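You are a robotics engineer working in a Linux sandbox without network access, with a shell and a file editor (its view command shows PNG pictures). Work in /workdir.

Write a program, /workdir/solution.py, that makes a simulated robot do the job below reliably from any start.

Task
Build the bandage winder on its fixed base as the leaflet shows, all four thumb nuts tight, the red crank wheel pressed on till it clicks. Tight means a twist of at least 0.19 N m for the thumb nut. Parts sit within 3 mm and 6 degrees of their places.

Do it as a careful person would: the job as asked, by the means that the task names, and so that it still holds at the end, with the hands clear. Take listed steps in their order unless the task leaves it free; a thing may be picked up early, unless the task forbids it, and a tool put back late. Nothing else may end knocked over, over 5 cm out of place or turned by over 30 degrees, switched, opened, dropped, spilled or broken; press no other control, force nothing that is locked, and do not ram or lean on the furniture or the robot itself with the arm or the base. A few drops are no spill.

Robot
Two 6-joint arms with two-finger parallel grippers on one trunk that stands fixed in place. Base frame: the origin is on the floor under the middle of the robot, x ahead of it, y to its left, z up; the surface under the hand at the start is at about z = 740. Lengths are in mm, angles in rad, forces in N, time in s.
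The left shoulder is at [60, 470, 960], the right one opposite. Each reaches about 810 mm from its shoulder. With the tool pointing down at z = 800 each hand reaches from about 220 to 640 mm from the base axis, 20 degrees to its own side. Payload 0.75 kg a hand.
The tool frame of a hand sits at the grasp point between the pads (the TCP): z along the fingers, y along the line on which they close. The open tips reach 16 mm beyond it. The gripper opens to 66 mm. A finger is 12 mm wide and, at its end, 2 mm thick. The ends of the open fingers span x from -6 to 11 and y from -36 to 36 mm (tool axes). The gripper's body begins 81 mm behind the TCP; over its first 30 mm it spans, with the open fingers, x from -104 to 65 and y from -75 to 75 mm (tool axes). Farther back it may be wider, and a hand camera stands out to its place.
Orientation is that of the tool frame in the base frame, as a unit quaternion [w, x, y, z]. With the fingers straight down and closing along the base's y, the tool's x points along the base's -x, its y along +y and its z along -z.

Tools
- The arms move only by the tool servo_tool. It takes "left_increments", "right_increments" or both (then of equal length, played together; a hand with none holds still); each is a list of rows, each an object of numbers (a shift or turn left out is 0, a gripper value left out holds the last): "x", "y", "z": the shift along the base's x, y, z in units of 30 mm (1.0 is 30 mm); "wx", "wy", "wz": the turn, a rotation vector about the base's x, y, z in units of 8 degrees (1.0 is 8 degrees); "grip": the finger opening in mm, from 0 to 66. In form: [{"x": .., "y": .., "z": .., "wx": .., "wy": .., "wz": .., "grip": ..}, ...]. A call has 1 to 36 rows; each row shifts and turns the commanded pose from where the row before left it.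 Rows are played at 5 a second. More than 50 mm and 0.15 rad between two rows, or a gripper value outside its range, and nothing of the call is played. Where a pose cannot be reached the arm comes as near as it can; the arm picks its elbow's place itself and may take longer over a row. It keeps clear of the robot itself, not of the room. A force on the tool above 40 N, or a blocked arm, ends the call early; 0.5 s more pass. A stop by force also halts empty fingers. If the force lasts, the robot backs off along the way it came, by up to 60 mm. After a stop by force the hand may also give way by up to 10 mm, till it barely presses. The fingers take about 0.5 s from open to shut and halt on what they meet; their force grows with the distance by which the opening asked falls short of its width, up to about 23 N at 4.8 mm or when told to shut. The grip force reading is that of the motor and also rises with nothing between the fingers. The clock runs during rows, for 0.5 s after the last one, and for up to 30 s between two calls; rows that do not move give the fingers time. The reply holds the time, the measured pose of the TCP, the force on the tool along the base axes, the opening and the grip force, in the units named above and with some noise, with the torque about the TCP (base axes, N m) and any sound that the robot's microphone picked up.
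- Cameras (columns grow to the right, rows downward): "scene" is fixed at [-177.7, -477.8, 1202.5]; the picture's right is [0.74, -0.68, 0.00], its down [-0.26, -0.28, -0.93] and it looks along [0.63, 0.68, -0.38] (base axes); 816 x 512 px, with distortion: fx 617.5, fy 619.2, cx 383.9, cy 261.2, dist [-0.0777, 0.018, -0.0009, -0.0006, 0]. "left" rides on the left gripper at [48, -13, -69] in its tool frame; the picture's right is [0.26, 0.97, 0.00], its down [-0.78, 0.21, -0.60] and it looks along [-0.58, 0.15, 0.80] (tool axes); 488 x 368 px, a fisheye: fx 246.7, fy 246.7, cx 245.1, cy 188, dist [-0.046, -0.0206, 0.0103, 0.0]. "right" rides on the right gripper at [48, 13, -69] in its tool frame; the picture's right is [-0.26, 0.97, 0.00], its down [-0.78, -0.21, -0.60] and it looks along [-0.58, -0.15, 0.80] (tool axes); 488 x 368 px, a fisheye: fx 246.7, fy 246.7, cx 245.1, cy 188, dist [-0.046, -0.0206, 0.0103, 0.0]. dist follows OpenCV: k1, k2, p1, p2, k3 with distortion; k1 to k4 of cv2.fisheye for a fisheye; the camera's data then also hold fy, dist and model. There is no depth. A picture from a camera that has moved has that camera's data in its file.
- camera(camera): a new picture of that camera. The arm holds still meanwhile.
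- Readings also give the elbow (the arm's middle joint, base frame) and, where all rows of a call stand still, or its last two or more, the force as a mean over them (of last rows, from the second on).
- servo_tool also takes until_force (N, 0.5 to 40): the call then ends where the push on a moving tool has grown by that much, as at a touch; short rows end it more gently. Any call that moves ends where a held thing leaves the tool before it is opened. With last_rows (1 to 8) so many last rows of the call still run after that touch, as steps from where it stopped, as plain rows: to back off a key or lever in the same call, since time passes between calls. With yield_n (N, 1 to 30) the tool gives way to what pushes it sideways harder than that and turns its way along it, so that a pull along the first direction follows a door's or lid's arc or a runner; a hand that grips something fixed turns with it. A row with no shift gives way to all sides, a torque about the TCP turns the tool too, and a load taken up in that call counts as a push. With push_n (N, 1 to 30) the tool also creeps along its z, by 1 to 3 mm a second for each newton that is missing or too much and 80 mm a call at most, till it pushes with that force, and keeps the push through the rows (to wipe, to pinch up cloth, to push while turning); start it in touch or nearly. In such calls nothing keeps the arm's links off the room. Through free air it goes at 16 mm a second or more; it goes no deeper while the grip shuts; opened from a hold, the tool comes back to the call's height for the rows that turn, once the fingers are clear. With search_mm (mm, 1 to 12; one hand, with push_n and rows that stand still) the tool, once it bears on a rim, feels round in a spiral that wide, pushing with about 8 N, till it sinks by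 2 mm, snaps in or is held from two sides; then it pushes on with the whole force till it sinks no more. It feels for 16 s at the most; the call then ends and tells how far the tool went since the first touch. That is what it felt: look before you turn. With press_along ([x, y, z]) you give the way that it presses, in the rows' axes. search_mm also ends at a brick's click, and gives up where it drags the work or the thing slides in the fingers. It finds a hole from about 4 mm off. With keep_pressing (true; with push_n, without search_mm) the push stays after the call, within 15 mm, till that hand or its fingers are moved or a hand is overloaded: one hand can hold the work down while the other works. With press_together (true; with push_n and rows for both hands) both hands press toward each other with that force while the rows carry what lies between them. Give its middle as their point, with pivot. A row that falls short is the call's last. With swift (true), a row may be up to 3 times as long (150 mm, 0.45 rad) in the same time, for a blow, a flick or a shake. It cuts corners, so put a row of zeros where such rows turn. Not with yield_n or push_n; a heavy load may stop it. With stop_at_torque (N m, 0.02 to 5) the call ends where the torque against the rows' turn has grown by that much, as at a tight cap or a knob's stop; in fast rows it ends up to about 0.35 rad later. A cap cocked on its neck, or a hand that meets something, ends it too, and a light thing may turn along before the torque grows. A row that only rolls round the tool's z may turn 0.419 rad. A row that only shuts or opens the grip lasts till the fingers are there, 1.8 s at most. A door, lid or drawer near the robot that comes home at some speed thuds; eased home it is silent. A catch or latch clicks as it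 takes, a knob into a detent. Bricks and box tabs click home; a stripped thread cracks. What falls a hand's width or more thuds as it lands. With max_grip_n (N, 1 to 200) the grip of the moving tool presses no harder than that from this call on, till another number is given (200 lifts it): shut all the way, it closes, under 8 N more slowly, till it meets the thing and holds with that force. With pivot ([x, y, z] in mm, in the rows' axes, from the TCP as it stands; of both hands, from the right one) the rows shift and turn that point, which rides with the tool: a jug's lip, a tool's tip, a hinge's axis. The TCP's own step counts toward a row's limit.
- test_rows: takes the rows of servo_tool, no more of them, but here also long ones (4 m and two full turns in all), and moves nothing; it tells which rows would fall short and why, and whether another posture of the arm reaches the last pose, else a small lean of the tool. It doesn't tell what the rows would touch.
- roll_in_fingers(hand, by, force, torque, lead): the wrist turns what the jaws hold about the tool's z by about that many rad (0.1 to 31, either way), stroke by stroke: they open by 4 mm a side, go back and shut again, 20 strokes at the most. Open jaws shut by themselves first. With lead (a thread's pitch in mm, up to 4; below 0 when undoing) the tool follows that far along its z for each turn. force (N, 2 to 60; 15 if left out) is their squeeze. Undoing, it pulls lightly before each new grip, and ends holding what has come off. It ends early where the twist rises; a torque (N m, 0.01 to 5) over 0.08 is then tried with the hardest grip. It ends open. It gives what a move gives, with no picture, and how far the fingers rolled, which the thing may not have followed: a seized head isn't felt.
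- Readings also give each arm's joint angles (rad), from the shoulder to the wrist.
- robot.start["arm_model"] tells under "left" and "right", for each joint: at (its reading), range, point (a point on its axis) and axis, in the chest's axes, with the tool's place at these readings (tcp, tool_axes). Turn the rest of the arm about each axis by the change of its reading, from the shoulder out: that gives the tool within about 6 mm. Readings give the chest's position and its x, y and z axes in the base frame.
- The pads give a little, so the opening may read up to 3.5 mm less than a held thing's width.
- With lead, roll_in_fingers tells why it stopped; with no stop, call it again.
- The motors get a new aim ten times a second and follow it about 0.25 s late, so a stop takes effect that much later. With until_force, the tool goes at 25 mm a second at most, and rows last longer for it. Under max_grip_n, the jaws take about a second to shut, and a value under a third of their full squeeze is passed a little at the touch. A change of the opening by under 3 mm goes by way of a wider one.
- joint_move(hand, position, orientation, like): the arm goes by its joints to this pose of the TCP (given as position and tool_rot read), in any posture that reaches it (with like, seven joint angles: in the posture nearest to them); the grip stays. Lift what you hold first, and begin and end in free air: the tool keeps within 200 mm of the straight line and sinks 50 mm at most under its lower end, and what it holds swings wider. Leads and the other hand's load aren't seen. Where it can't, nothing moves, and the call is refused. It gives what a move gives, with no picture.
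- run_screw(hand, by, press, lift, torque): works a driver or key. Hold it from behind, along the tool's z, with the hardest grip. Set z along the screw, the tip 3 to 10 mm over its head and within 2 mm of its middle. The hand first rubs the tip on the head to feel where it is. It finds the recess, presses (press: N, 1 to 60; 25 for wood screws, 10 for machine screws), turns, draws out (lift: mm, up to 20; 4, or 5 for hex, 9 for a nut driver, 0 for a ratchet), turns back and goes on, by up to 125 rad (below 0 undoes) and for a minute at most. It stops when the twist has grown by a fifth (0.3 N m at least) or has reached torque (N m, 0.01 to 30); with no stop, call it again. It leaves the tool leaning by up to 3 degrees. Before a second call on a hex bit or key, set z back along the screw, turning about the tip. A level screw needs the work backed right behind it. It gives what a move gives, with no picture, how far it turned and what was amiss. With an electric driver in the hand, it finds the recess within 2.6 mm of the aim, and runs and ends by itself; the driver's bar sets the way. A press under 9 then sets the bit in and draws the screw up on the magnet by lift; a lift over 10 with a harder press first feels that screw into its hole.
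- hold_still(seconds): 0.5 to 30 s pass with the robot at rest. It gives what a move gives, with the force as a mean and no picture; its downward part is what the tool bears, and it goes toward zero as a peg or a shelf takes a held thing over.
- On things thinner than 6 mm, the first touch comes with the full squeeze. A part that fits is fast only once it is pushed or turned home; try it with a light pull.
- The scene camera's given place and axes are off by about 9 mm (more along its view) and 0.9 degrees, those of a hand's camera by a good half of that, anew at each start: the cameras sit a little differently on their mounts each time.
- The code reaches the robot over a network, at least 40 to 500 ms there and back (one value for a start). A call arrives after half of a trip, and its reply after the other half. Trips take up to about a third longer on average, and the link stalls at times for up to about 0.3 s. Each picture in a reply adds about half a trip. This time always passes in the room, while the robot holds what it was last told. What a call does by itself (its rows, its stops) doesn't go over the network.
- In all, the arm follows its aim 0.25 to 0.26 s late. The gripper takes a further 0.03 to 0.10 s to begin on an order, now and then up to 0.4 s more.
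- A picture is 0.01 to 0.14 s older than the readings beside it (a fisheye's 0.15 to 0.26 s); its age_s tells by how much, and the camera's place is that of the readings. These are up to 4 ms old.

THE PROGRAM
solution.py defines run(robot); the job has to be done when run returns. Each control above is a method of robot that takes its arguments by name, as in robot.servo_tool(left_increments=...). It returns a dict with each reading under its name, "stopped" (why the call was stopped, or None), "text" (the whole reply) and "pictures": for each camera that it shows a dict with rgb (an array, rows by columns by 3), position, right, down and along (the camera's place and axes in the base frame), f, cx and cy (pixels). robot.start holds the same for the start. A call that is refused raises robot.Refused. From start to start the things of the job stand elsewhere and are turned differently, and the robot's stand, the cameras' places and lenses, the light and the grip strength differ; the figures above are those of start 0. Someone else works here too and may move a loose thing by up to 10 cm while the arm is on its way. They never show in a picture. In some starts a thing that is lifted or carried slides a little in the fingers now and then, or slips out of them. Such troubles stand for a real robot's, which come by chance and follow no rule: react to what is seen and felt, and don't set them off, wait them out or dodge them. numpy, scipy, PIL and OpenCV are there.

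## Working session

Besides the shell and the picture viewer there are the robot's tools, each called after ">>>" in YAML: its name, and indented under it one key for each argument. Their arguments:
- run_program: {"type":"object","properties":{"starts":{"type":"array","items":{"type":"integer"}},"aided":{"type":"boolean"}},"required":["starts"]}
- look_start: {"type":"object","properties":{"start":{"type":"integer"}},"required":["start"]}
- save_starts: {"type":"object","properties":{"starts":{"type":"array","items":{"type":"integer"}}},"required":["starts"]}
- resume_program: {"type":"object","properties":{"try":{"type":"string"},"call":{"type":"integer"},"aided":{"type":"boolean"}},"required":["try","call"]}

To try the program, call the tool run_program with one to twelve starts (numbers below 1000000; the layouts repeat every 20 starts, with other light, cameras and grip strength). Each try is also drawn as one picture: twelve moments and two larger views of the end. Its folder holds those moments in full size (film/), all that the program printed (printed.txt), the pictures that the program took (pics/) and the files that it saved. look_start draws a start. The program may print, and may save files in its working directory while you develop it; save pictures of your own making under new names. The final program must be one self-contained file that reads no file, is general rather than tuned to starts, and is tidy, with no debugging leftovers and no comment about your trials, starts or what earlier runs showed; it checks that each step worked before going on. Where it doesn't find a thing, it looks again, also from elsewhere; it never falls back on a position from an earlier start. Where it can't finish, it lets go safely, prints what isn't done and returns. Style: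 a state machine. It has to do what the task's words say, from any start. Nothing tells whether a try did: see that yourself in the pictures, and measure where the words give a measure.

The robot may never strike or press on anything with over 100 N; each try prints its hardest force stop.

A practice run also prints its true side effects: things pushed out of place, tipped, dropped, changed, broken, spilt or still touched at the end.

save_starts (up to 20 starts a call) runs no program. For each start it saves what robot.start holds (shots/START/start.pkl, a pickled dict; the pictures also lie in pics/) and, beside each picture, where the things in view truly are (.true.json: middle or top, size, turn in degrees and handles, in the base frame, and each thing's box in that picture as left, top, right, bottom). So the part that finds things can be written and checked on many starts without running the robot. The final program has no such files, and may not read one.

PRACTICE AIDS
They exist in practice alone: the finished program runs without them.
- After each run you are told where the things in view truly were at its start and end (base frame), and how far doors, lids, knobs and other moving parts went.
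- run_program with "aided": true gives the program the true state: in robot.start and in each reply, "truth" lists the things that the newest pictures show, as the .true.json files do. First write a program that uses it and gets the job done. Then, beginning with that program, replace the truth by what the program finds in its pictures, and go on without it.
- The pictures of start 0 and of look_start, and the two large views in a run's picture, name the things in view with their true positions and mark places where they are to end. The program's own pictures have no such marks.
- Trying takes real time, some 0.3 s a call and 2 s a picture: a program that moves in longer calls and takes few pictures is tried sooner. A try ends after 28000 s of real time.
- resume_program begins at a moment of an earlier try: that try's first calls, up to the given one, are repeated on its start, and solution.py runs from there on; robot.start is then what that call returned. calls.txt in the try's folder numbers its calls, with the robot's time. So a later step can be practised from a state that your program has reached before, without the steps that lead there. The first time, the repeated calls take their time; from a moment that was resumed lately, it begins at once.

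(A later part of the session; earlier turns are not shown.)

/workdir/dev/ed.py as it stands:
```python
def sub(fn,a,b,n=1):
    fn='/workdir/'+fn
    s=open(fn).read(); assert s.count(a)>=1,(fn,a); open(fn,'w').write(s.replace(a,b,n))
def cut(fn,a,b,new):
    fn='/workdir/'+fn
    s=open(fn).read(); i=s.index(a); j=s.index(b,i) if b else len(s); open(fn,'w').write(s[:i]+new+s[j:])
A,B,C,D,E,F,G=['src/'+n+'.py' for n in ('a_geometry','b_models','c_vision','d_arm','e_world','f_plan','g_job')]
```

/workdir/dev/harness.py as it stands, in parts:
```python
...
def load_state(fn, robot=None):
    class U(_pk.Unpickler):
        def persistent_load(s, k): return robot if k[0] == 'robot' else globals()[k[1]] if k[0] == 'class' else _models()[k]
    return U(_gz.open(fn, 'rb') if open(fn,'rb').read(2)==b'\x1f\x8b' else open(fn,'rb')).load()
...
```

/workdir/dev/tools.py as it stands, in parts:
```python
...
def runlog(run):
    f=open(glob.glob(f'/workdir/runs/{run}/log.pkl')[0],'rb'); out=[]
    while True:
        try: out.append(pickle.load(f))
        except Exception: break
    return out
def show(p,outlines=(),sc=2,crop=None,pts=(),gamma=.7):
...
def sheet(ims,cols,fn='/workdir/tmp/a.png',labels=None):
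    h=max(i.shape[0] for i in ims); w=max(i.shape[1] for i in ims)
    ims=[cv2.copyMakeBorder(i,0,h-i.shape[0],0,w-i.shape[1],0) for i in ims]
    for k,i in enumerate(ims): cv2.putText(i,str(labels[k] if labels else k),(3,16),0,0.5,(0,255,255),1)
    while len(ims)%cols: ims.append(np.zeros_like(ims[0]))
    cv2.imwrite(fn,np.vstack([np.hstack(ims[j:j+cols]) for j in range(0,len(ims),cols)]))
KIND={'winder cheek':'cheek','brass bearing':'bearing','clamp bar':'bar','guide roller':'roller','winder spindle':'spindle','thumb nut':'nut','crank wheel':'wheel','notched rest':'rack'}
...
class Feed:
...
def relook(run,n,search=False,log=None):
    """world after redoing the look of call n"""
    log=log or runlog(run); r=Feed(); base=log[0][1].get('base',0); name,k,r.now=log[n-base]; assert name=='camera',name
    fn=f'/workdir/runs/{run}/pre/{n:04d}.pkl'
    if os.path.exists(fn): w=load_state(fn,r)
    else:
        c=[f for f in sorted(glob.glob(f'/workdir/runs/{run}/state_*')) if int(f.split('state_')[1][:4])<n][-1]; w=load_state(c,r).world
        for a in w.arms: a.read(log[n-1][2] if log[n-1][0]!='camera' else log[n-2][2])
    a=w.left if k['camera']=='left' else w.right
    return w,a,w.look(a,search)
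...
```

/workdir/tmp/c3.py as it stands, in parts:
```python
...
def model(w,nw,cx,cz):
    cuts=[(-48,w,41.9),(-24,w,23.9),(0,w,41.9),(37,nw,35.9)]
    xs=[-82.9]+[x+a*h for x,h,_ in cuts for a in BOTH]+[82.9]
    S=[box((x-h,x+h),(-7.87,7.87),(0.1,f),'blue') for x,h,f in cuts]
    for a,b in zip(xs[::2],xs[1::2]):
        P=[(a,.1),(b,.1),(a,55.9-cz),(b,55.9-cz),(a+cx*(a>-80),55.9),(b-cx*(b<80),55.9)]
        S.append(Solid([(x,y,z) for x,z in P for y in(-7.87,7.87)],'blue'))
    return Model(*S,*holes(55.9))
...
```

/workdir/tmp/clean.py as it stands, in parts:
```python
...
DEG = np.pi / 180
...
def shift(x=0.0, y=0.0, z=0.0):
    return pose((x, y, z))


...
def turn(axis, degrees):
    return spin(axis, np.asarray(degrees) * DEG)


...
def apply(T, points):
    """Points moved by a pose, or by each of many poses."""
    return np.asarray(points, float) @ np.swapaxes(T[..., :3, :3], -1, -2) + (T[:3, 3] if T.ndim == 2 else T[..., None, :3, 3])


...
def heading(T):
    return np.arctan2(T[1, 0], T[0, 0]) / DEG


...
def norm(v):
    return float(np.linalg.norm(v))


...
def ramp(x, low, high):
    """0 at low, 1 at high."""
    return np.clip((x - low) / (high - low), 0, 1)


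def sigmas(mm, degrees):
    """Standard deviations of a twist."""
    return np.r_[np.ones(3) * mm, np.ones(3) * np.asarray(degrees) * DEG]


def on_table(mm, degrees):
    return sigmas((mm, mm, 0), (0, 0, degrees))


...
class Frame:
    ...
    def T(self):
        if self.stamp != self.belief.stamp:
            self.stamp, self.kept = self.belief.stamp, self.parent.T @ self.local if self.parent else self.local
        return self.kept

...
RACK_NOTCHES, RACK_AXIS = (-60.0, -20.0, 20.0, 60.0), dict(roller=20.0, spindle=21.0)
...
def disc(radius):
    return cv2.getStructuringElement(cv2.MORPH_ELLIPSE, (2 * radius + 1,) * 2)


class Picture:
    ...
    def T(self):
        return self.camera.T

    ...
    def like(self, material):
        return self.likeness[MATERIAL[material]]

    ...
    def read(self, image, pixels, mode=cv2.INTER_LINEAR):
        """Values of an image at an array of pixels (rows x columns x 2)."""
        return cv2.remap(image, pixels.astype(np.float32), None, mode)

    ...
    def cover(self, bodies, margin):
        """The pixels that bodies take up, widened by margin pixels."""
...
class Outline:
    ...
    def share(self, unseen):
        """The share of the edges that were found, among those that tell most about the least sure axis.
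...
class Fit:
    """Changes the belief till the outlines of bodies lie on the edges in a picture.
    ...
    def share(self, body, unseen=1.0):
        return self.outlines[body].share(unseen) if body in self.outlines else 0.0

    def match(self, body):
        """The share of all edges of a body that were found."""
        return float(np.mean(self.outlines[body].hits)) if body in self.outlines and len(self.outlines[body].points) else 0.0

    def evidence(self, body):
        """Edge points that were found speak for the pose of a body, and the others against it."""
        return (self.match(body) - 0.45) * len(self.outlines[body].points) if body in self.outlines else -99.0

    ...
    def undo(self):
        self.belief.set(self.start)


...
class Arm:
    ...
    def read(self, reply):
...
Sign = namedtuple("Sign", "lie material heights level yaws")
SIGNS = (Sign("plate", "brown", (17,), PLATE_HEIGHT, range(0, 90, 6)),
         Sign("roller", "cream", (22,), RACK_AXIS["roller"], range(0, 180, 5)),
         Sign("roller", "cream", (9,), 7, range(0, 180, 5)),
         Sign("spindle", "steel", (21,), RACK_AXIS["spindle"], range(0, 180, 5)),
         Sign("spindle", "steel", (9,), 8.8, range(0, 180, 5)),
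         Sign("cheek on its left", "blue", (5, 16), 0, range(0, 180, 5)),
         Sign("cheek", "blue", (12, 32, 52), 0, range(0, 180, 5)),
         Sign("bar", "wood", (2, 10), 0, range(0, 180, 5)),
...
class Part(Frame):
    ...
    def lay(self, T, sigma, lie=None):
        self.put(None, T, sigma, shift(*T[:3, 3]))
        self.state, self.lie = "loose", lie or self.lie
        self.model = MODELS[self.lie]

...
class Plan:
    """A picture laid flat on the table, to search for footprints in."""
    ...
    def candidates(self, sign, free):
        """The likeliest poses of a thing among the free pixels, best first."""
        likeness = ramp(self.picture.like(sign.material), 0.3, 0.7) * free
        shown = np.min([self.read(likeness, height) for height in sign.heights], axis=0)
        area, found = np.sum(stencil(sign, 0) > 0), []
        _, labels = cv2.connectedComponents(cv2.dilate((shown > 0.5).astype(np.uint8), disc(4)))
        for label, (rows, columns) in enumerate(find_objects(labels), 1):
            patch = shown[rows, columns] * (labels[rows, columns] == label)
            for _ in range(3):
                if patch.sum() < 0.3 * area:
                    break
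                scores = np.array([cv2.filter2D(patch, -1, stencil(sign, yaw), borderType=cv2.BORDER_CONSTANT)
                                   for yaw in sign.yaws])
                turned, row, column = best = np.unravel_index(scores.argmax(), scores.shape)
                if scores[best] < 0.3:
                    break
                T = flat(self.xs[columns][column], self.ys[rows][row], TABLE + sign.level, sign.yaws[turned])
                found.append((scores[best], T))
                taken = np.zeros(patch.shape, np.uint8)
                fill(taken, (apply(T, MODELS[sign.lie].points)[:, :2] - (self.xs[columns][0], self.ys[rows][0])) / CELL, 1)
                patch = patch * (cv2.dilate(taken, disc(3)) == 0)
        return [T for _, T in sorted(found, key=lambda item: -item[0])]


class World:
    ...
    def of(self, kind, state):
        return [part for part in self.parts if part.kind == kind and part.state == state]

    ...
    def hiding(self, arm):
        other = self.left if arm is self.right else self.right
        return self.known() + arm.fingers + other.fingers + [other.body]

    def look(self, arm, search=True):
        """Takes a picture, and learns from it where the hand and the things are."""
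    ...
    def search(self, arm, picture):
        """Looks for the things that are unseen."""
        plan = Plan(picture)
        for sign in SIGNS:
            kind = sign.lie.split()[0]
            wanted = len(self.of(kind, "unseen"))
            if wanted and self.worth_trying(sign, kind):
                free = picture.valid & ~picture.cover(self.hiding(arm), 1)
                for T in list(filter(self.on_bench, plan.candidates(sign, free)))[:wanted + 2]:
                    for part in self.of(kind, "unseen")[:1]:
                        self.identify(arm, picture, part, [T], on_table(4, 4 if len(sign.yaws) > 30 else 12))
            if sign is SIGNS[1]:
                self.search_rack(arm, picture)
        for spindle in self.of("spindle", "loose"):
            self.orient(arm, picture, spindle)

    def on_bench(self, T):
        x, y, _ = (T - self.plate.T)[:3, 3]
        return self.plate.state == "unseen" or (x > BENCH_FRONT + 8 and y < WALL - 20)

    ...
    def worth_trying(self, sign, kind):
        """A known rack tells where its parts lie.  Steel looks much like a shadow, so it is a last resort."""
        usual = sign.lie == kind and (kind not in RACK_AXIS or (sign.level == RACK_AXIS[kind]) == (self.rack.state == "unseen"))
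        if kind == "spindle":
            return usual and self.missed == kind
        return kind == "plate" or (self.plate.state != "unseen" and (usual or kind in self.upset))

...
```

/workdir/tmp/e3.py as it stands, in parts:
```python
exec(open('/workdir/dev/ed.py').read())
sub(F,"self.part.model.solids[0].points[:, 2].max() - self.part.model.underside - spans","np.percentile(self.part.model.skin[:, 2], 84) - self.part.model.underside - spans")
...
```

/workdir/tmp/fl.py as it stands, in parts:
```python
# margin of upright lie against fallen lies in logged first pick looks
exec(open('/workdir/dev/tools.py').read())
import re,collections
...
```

View /workdir/tmp/a.png

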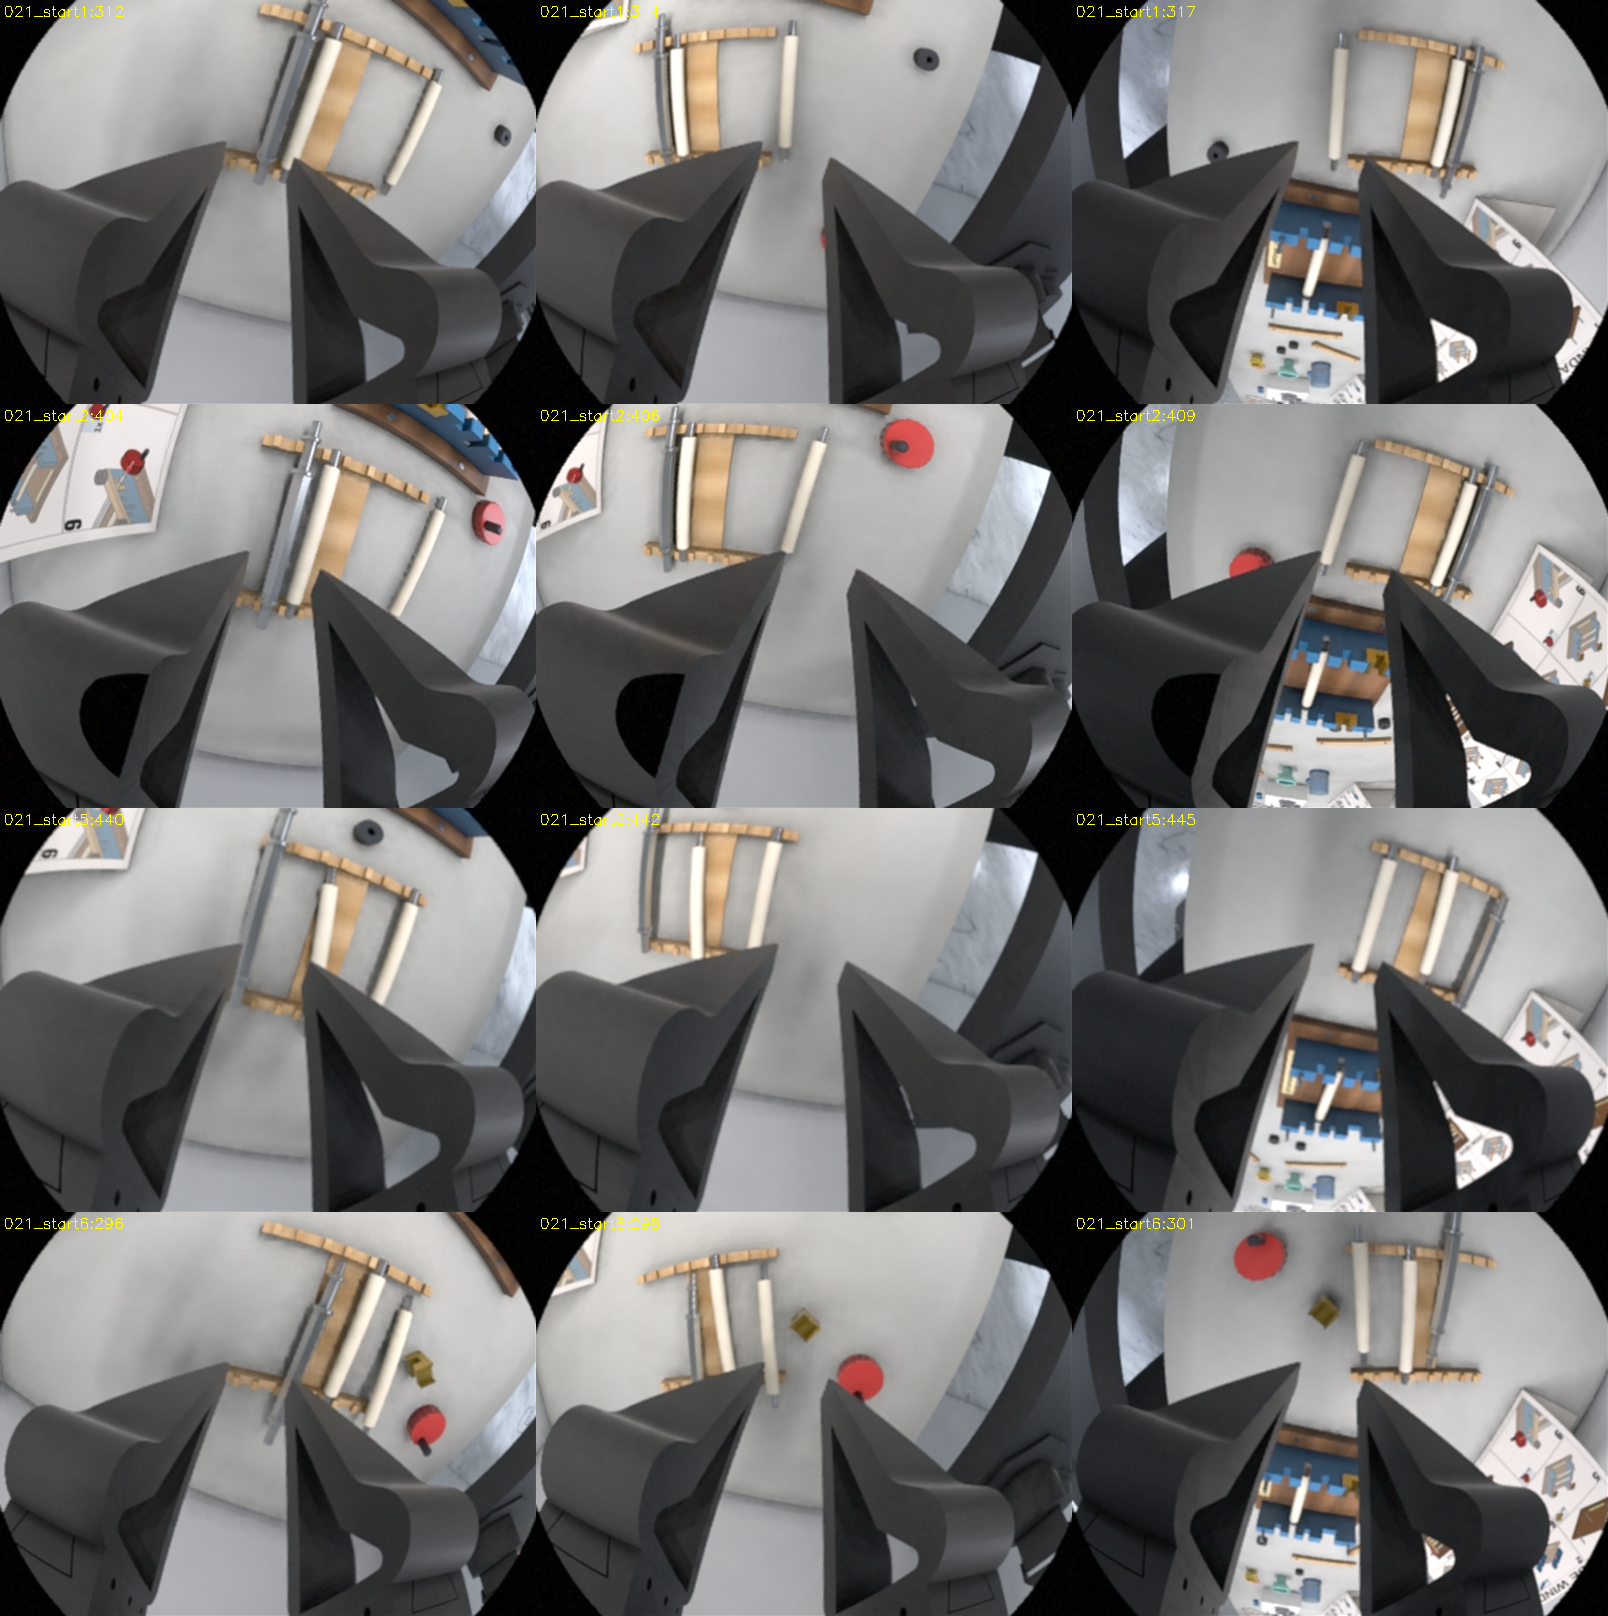

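```bash
cd /workdir && python - <<'E'
exec(open('/workdir/dev/ed.py').read())
sub(E,'''         Sign("spindle", "steel", (9,), 8.8, range(0, 180, 5)),
''','''         Sign("spindle", "steel", (9,), 8.8, range(0, 180, 5)),
         Sign("spindle", "steel", (30,), 29, range(0, 180, 5)),
''')
sub(E,'''        if kind == "spindle":
            return usual and self.missed == kind
        return kind == "plate"''','''        if kind == "spindle":
            return self.missed == kind
        return kind == "plate"''')
E
cat > tmp/fs.py <<'E'
exec(open('/workdir/dev/tools.py').read())
got=[]
def note(*a):
    if a[0]=='identify': got.append(a)
kind=sys.argv[1]; name=[k for k,v in KIND.items() if v==kind][0]; ims=[]; lab=[]
for arg in sys.argv[2:]:
    run,rng=arg.split(':'); run=run.replace('_','_start'); log=runlog(run); a0,a1=map(int,rng.split('-'))
    for n in range(a0,a1+1):
        if log[n][0]!='camera': continue
        r=Feed(); r.now=log[n][2]; w=load_state(f'runs/{run}/pre/{n:04d}.pkl',r); a=getattr(w,log[n][1]['camera'])
        for p in w.of(kind,'loose'): p.state='unseen'
        for p in w.parts:
            if p.state=='unseen' and p.kind!=kind: p.kind='x'
        w.missed=kind; w.upset.add(kind); w.decoys.clear(); got.clear(); t=time.process_time(); f=w.look(a)
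        tr=[(t['centre'],t['yaw']) for t in r.now['truth'] if t['name']==name]
        found=[(p.lie,apply(p.T,p.model.middle).round(),round(heading(p.T)),round(np.arcsin(p.T[2,1])/DEG)) for p in w.of(kind,'loose')]
        print(run[9:],n,tr,'FOUND' if found else '',found,[(g[2][0][1:],g[3]) for g in sorted(got,key=lambda g:-g[2][0][1])[:1]],round(time.process_time()-t,1),flush=True)
E
export OMP_NUM_THREADS=1; (python tmp/fs.py spindle 021_1:312-330 021_2:404-424 > tmp/f1.txt 2>&1 & python tmp/fs.py spindle 021_5:440-460 021_6:296-316 > tmp/f2.txt 2>&1; wait); cat tmp/f1.txt tmp/f2.txt | sed 's/array//g; s/\.0//g' | tr -d "[]()',"
```

```text
1 312 580 343 761 -171 FOUND spindle 584. 344. 761. 9 0 50 0.72 582. 355. 760. 2.5
1 314 580 343 761 -171 FOUND spindle 584. 344. 760. 10 0 43 0.81 582. 354. 760. 2.4
1 317 580 343 761 -171 FOUND spindle 583. 344. 760. 10 0 44 0.77 581. 355. 761. 2.7
1 319 580 343 761 -171   2 0.4 596. 357. 755. 4.1
1 321 580 343 761 -171   8 0.31 578. 379. 761. 3.4
1 323 580 343 761 -171   3 0.23 532. 646. 770. 3.4
1 325 580 343 761 -171 FOUND spindle 576. 329. 771. 11 3 16 0.44 576. 338. 771. 4.7
1 327 580 343 761 -171   -3 0.35 441. 327. 758. 3.9
1 330 580 343 761 -171 FOUND spindle  596. -379.  761. 49 3 6 0.49  589. -372.  762. 2.7
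2 404 588 343 761 4   -1 07 510. 649. 770. 4.8
2 406 588 343 761 4   16 0.32 579. 342. 770. 4
2 409 588 343 761 4 FOUND spindle 586. 342. 760. 5 0 2 0.41 585. 351. 760. 3.6
2 411 588 343 761 4   0 0.15 388. 654. 768. 3.9
2 413 588 343 761 4   1 0.21 330. 653. 774. 2.8
2 415 588 343 761 4   -2 0.34 604. 344. 759. 3.1
2 417 588 343 761 4 FOUND spindle 587. 319. 761. -1 0 13 0.57 588. 330. 761. 2.4
2 419 588 343 761 4   0 0.12 384. 144. 763. 4
2 422 588 343 761 4   2 0.27 388. 145. 755. 4
2 424 588 343 761 4   -13 0.3  569. -431.  746. 4.4
5 440 583 352 770 -6   12 0.21 585. 341. 771. 5.1
5 442 583 352 770 -6   13 07 344. 639. 780. 4.2
5 445 583 352 770 -6 FOUND spindle 583. 360. 762. 9 0 8 0.38 575. 371. 759. 3.1
5 447 583 352 770 -6   0 0.22 574. 372. 756. 3.3
5 449 583 352 770 -6   1 0.15 382. 654. 769. 4.5
5 451 583 352 770 -6   0 0 548. 640. 774. 2.9
5 453 583 352 770 -6 FOUND spindle 581. 360. 760. -5 -1 3 0.46 582. 370. 760. 3.1
5 455 583 352 770 -6   -12 0.29 426. 393. 770. 3
5 458 583 352 770 -6 FOUND spindle  584. -374.  771. 49 0 -1 0.41  575. -366.  771. 4.3
5 460 583 352 770 -6   -10 0.26  612. -408.  750. 3.3
6 296 551 439 762 17   21 0.25 489. 653. 775. 3.7
6 298 551 439 762 17   -2 0.26 405. 638. 773. 4.6
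6 301 551 439 762 17   -20 05 726. 379. 769. 4.7
6 303 551 439 762 17   1 0.13 380. 653. 774. 4.9
6 305 551 439 762 17 FOUND spindle 510. 384. 762. 18 1 3 0.43 506. 394. 762. 2.1
6 307 551 439 762 17   0 0.11 530. 641. 775. 3.5
6 309 551 439 762 17   -7 0.35 454. 378. 766. 6.1
6 311 551 439 762 17   -9 0.3 452. 378. 765. 3.2
6 314 551 439 762 17   -4 0.32  555. -383.  773. 4.1
6 316 551 439 762 17   -12 0.29  591. -381.  768. 3.7
```

```bash
cd /workdir && cat > tmp/fs2.py <<'E'
exec(open('/workdir/dev/tools.py').read())
ims=[]
for run,n in [(2,404),(2,406),(5,440),(5,445),(6,296),(6,301)]:
    run=f'021_start{run}'; log=runlog(run); r=Feed(); r.now=log[n][2]; w=load_state(f'runs/{run}/pre/{n:04d}.pkl',r); a=getattr(w,log[n][1]['camera'])
    p=w.look(a,False).picture; crop=(60,0,420,230)
    ims.append(show(p,sc=1.5,crop=crop)); free=p.valid&~p.cover(w.hiding(a),1)
    p.rgb=np.dstack([ramp(p.like('steel'),.3,.7)*free*1.7]*3); ims.append(show(p,sc=1.5,crop=crop))
sheet(ims,4)
E
OMP_NUM_THREADS=1 python tmp/fs2.py
```

```text
(no output)
```

View /workdir/tmp/a.png

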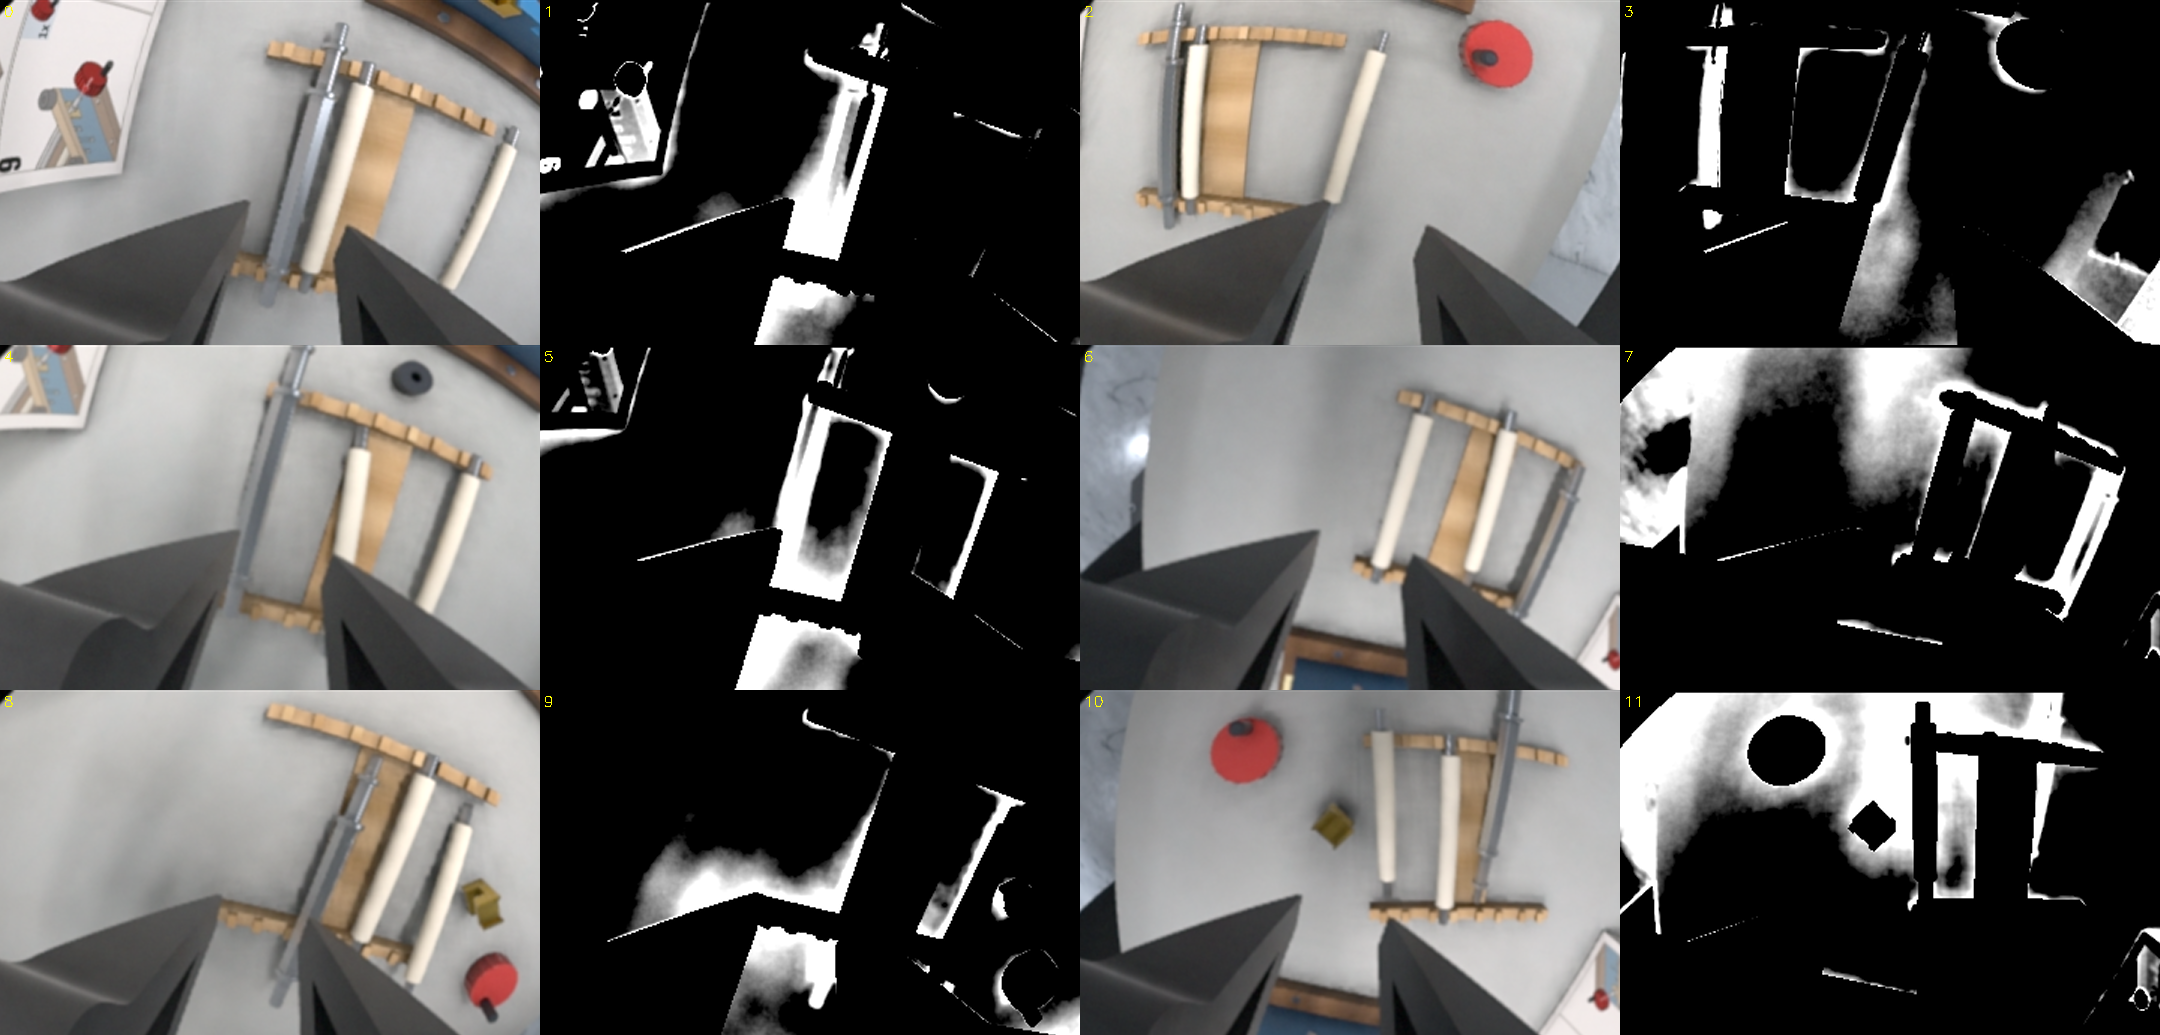

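```bash
cd /workdir && cat tmp/sl.py; OMP_NUM_THREADS=1 timeout 500 python tmp/sl.py 2>&1 | tail -40 | cut -c1-220
```

```text
exec(open('/workdir/dev/tools.py').read())
for d in sorted(glob.glob('/workdir/runs/01[5-9]_start*')):
    run=os.path.basename(d)
    if not os.path.exists(d+'/log.pkl'): continue
    f=open(d+'/log.pkl','rb'); n=-1; notes=open(d+'/notes.txt').read().split('\n'); base=0
    while True:
        try: name,k,o=pickle.load(f)
        except Exception: break
        n+=1
        if n==0: base=k.get('base',0)
        if o.get('stopped') and 'left the tool' in o['stopped']:
            s='left' if 'left_increments' in k else 'right'
            st=[l for l in notes if 'STATE' in l and int(l[1:l.index(']')])<n+base][-1]
            print(run,n+base,'t',o['time'],o[s+'_position'],o['stopped'][:22],len(k[s+'_increments']),o.get('heard'),st)
    print(run,'calls',n,'picks',sum('  width' in l for l in notes))
017_start13 calls 133 picks 3
017_start17 calls 33 picks 0
017_start2 calls 152 picks 3
017_start3 calls 338 picks 4
017_start4 calls 207 picks 3
017_start5 calls 162 picks 4
017_start6 32 t 100.7 [424.6, -49.3, 928.5] stopped in row 10 (rig 36 None [31] STATE stop_over right cheek 97 37
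017_start6 calls 32 picks 1
017_start9 calls 150 picks 3
018_start0 calls 255 picks 8
018_start1 calls 1006 picks 18
018_start10 calls 977 picks 15
018_start11 305 t 805.9 [352.4, -34.8, 895.0] stopped in row 8 (left 17 None [304] STATE carry right clamp bar 804 214
018_start11 calls 1129 picks 19
018_start2 calls 233 picks 1
018_start3 calls 1364 picks 15
018_start4 calls 1120 picks 15
018_start5 calls 273 picks 7
018_start6 calls 1073 picks 21
018_start7 calls 1421 picks 18
018_start8 31 t 96.1 [498.2, -83.9, 826.1] stopped in row 1 (righ 36 None [30] STATE stop_over left cheek 94 34
018_start8 calls 391 picks 3
018_start9 198 t 553.5 [358.4, 0.3, 793.9] stopped in row 8 (righ 8 None [190] STATE pick right bearing 532 140
018_start9 calls 1098 picks 16
019_start28 32 t 118.2 [497.7, -89.6, 825.0] stopped in row 8 (righ 8 None [24] STATE pick left cheek 94 54
019_start28 calls 952 picks 20
019_start29 calls 896 picks 17
019_start30 110 t 320.3 [462.2, 336.5, 801.3] stopped in row 8 (left 8 None [102] STATE pick roller 2 296 102
019_start30 143 t 398.7 [540.8, 336.2, 894.2] stopped in row 8 (left 36 None [142] STATE carry roller 3 396 131
019_start30 calls 1101 picks 21
019_start31 120 t 387.8 [541.5, 352.1, 802.7] stopped in row 1 (left 20 None [119] STATE carry roller 1 387 128
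019_start31 calls 1095 picks 22
019_start32 calls 1326 picks 23
019_start33 calls 1276 picks 19
019_start34 calls 543 picks 14
019_start35 calls 1117 picks 22
019_start36 calls 1104 picks 18
019_start37 calls 628 picks 15
019_start38 calls 1140 picks 21
019_start39 calls 843 picks 18
```

```bash
cd /workdir && python - <<'E'
exec(open('/workdir/dev/ed.py').read())
sub(E,'''        likeness = ramp(self.picture.like(sign.material), 0.3, 0.7) * free
''','''        likeness = ramp(self.picture.like(sign.material), 0.3, 0.7) * free
        if sign.material == "steel":        # unlike a soft shadow, it is darker than what lies on both sides of it
            light = self.picture.rgb[..., 0] + 0.03
            likeness = likeness * ramp(cv2.morphologyEx(light, cv2.MORPH_CLOSE, disc(16)) / light, 1.1, 1.25)
''')
sub(E,'''                free = picture.valid & ~picture.cover(self.hiding(arm), 1)
''','''                hiding = [body for body in self.hiding(arm) if body is not self.rack or kind not in RACK_AXIS]
                free = picture.valid & ~picture.cover(hiding, 1)
''')
E
sed -i 's/free=p.valid&~p.cover(w.hiding(a),1)/free=p.valid\&~p.cover([b for b in w.hiding(a) if b is not w.rack and getattr(b,"kind",0)!="roller"],1); l=p.rgb[...,0]+.03; free=free*ramp(cv2.morphologyEx(l,cv2.MORPH_CLOSE,disc(16))\/l,1.1,1.25)/' tmp/fs2.py; OMP_NUM_THREADS=1 python tmp/fs2.py; python -c "
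import cv2; i=cv2.imread('/workdir/tmp/a.png'); cv2.imwrite('/workdir/tmp/a.png',cv2.resize(i,None,fx=.6,fy=.6,interpolation=cv2.INTER_AREA))"
```

```text
(no output)
```

View /workdir/tmp/a.png

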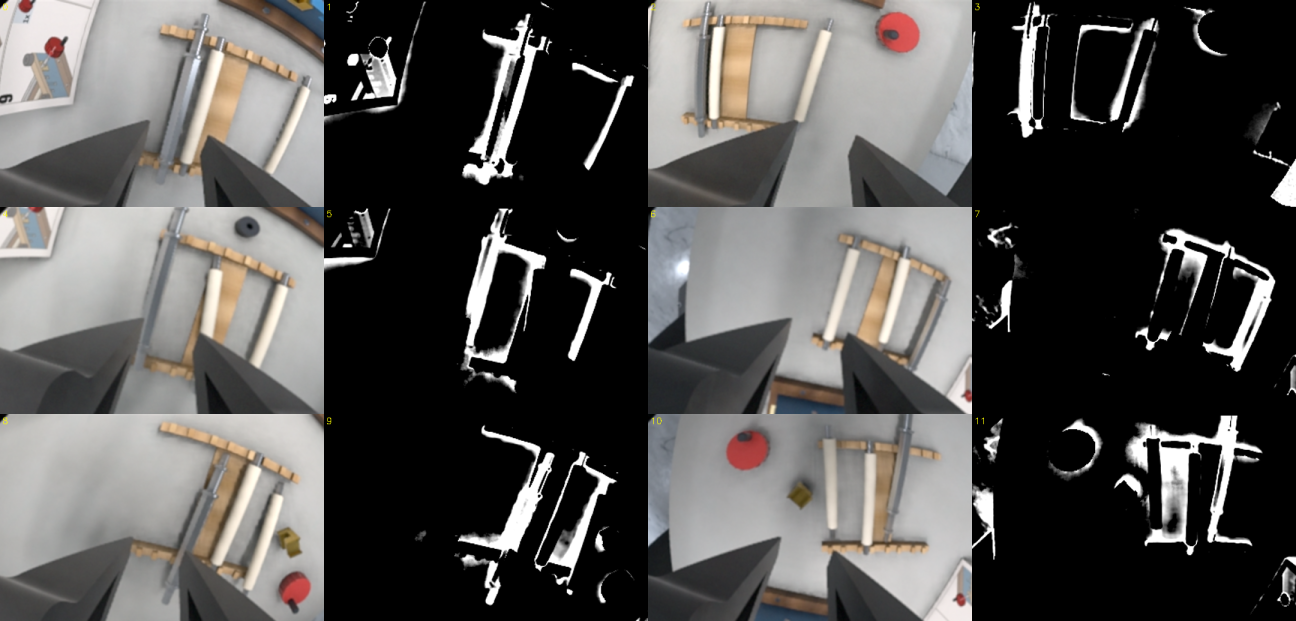

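```bash
cd /workdir && cat > tmp/fs3.py <<'E'
exec(open('/workdir/dev/tools.py').read())
for arg in sys.argv[1:]:
    run,rng=arg.split(':'); run=run.replace('_','_start'); log=runlog(run); a0,a1=map(int,rng.split('-'))
    for n in range(a0,a1+1):
        if log[n][0]!='camera': continue
        r=Feed(); r.now=log[n][2]; w=load_state(f'runs/{run}/pre/{n:04d}.pkl',r); a=getattr(w,log[n][1]['camera'])
        part=[p for p in w.parts if p.kind=='spindle'][0]; part.state='unseen'
        tr=[(t['centre'],t['yaw']) for t in r.now['truth'] if 'spindle' in t['name']][0]
        for p in w.of('roller','loose'):
            if min(norm(p.T[:2,3]-t['centre'][:2]) for t in r.now['truth'] if 'roller' in t['name'])>8: p.state='unseen'
        pic=w.look(a,False).picture; t=time.process_time(); plan=Plan(pic); hiding=w.hiding(a); free=pic.valid&~pic.cover([b for b in hiding if b is not w.rack],1); res=[]
        for sign in SIGNS:
            if sign.lie!='spindle': continue
            for k,T in enumerate([T for T in plan.candidates(sign,free) if w.on_bench(T) and norm(T[:2,3]-pic.T[:2,3])<220][:3]):
                for ax in (-12,0,12):
                  for h in (0,180):
                    for tl in (0,-8,8) if sign.level==21 else (0,):
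                        part.lay(T@shift(y=ax)@turn('z',h)@turn('x',tl),on_table(4,4)+sigmas((0,0,5),(4,4,0))); f=Fit(pic,[part],hiding,10)
                        res.append((f.evidence(part),f.share(part,0),f.match(part),apply(part.T,part.model.middle),heading(part.T),np.arcsin(part.T[2,1])/DEG,(sign.level,k,ax,h,tl))); f.undo()
        res.sort(key=lambda r:-r[0])
        far=[x for x in res if norm(x[3][:2]-tr[0][:2])>25][:1]
        print(run[9:],n,tr,'d',round(norm(pic.T[:3,3]-tr[0])),*[f'| {x[0]:.0f} {x[1]:.2f} {x[2]:.2f} {(x[3]-tr[0]).round()} {x[4]:.0f} {x[5]:.0f} {x[6]}' for x in res[:1]],'| far',[round(x[0]) for x in far],round(time.process_time()-t),flush=True)
E
export OMP_NUM_THREADS=1; (python tmp/fs3.py 021_1:312-325 021_2:404-417 > tmp/f1.txt 2>&1 & python tmp/fs3.py 021_5:440-453 021_6:296-309 > tmp/f2.txt 2>&1; wait); cat tmp/f1.txt tmp/f2.txt | sed 's/array//g; s/\.0\b//g' | tr -d "[]()',"
```

```text
1 312 580 343 761 -171 d 220 | 55 0.76 0.88  5. -3.  6. 9 -0 29 0 0 0 0 | far 41 5
1 314 580 343 761 -171 d 300 | 45 0.84 0.91  3.  1. -1. 10 -0 21 0 0 0 0 | far 22 5
1 317 580 343 761 -171 d 299 | 45 0.78 0.81 0. 2. 4. 11 2 29 0 0 0 0 | far 10 11
1 319 580 343 761 -171 d 355 | 16 0.66 0.94  10.   4. -12. 10 0 8.8 0 0 0 0 | far 15 5
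1 321 580 343 761 -171 d 443 | far  1
1 323 580 343 761 -171 d 271 | 15 0.39 0.61   6.  -2. -13. 11 1 8.8 0 -12 0 0 | far 6 5
1 325 580 343 761 -171 d 400 | -9 0.12 0.36 -188. -225.    0. 179 -0 21 0 -12 180 0 | far -9 5
2 404 588 343 761 4 d 219 | 7 0.45 0.50  2. -2. -0. 6 0 21 0 0 0 0 | far -8 10
2 406 588 343 761 4 d 291 | 20 0.56 0.63 -6. -5.  6. 1 -1 29 0 0 0 0 | far 4 5
2 409 588 343 761 4 d 302 | 31 0.76 0.78 -9. -3.  8. 5 -0 29 0 0 0 0 | far 5 13
2 411 588 343 761 4 d 353 | 16 0.84 0.94   5.  22. -12. 5 -0 8.8 0 0 0 0 | far 14 5
2 413 588 343 761 4 d 443 | -15 0.15 0.30 -340.   55.  -12. -0 0 8.8 0 -12 0 0 | far -15 5
2 415 588 343 761 4 d 268 | 22 0.62 0.64  0. -2. -0. 4 1 21 0 0 0 0 | far -11 5
2 417 588 343 761 4 d 403 | -8 0.26 0.39 -201. -221.    7. 1 0 29 0 12 0 0 | far -8 10
5 440 583 352 770 -6 d 209 | 24 0.47 0.68  1.  4. -7. 3 -9 21 0 0 0 -8 | far 9 9
5 442 583 352 770 -6 d 296 | 12 0.16 0.57 -4. 34.  1. -179 1 29 0 12 180 0 | far 12 4
5 445 583 352 770 -6 d 316 | 27 0.49 0.77 -3.  2.  1. 3 1 29 0 -12 0 0 | far 14 5
5 447 583 352 770 -6 d 435 | far  1
5 449 583 352 770 -6 d 347 | 18 0.22 0.92   9.  -1. -17. 2 -1 8.8 1 -12 0 0 | far 18 9
5 451 583 352 770 -6 d 265 | 14 0.37 0.56  -2.   4. -10. 1 -1 21 0 0 0 0 | far -4 5
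5 453 583 352 770 -6 d 399 | -1 0.06 0.44 -190. -237.  -22. -178 -0 8.8 1 -12 180 0 | far -1 8
6 296 551 439 762 17 d 236 | 32 0.69 0.72  2.  0. -2. 12 8 21 0 -12 0 8 | far 9 10
6 298 551 439 762 17 d 305 | 17 0.51 0.68   3.   5. -13. -171 -1 8.8 0 12 180 0 | far 9 6
6 301 551 439 762 17 d 282 | 44 0.74 0.85 -1.  3. -2. 12 7 21 0 0 0 8 | far 25 10
6 303 551 439 762 17 d 359 | 8 0.42 0.57 -6. 33. -2. 9 -0 21 0 0 0 0 | far 8 9
6 305 551 439 762 17 d 438 | far  1
6 307 551 439 762 17 d 298 | 30 0.64 0.69  0.  2. -1. 12 5 21 0 0 0 0 | far 28 10
6 309 551 439 762 17 d 444 | -16 0.09 0.30 -164. -313.    0. 1 -8 21 0 12 0 -8 | far -16 5
```

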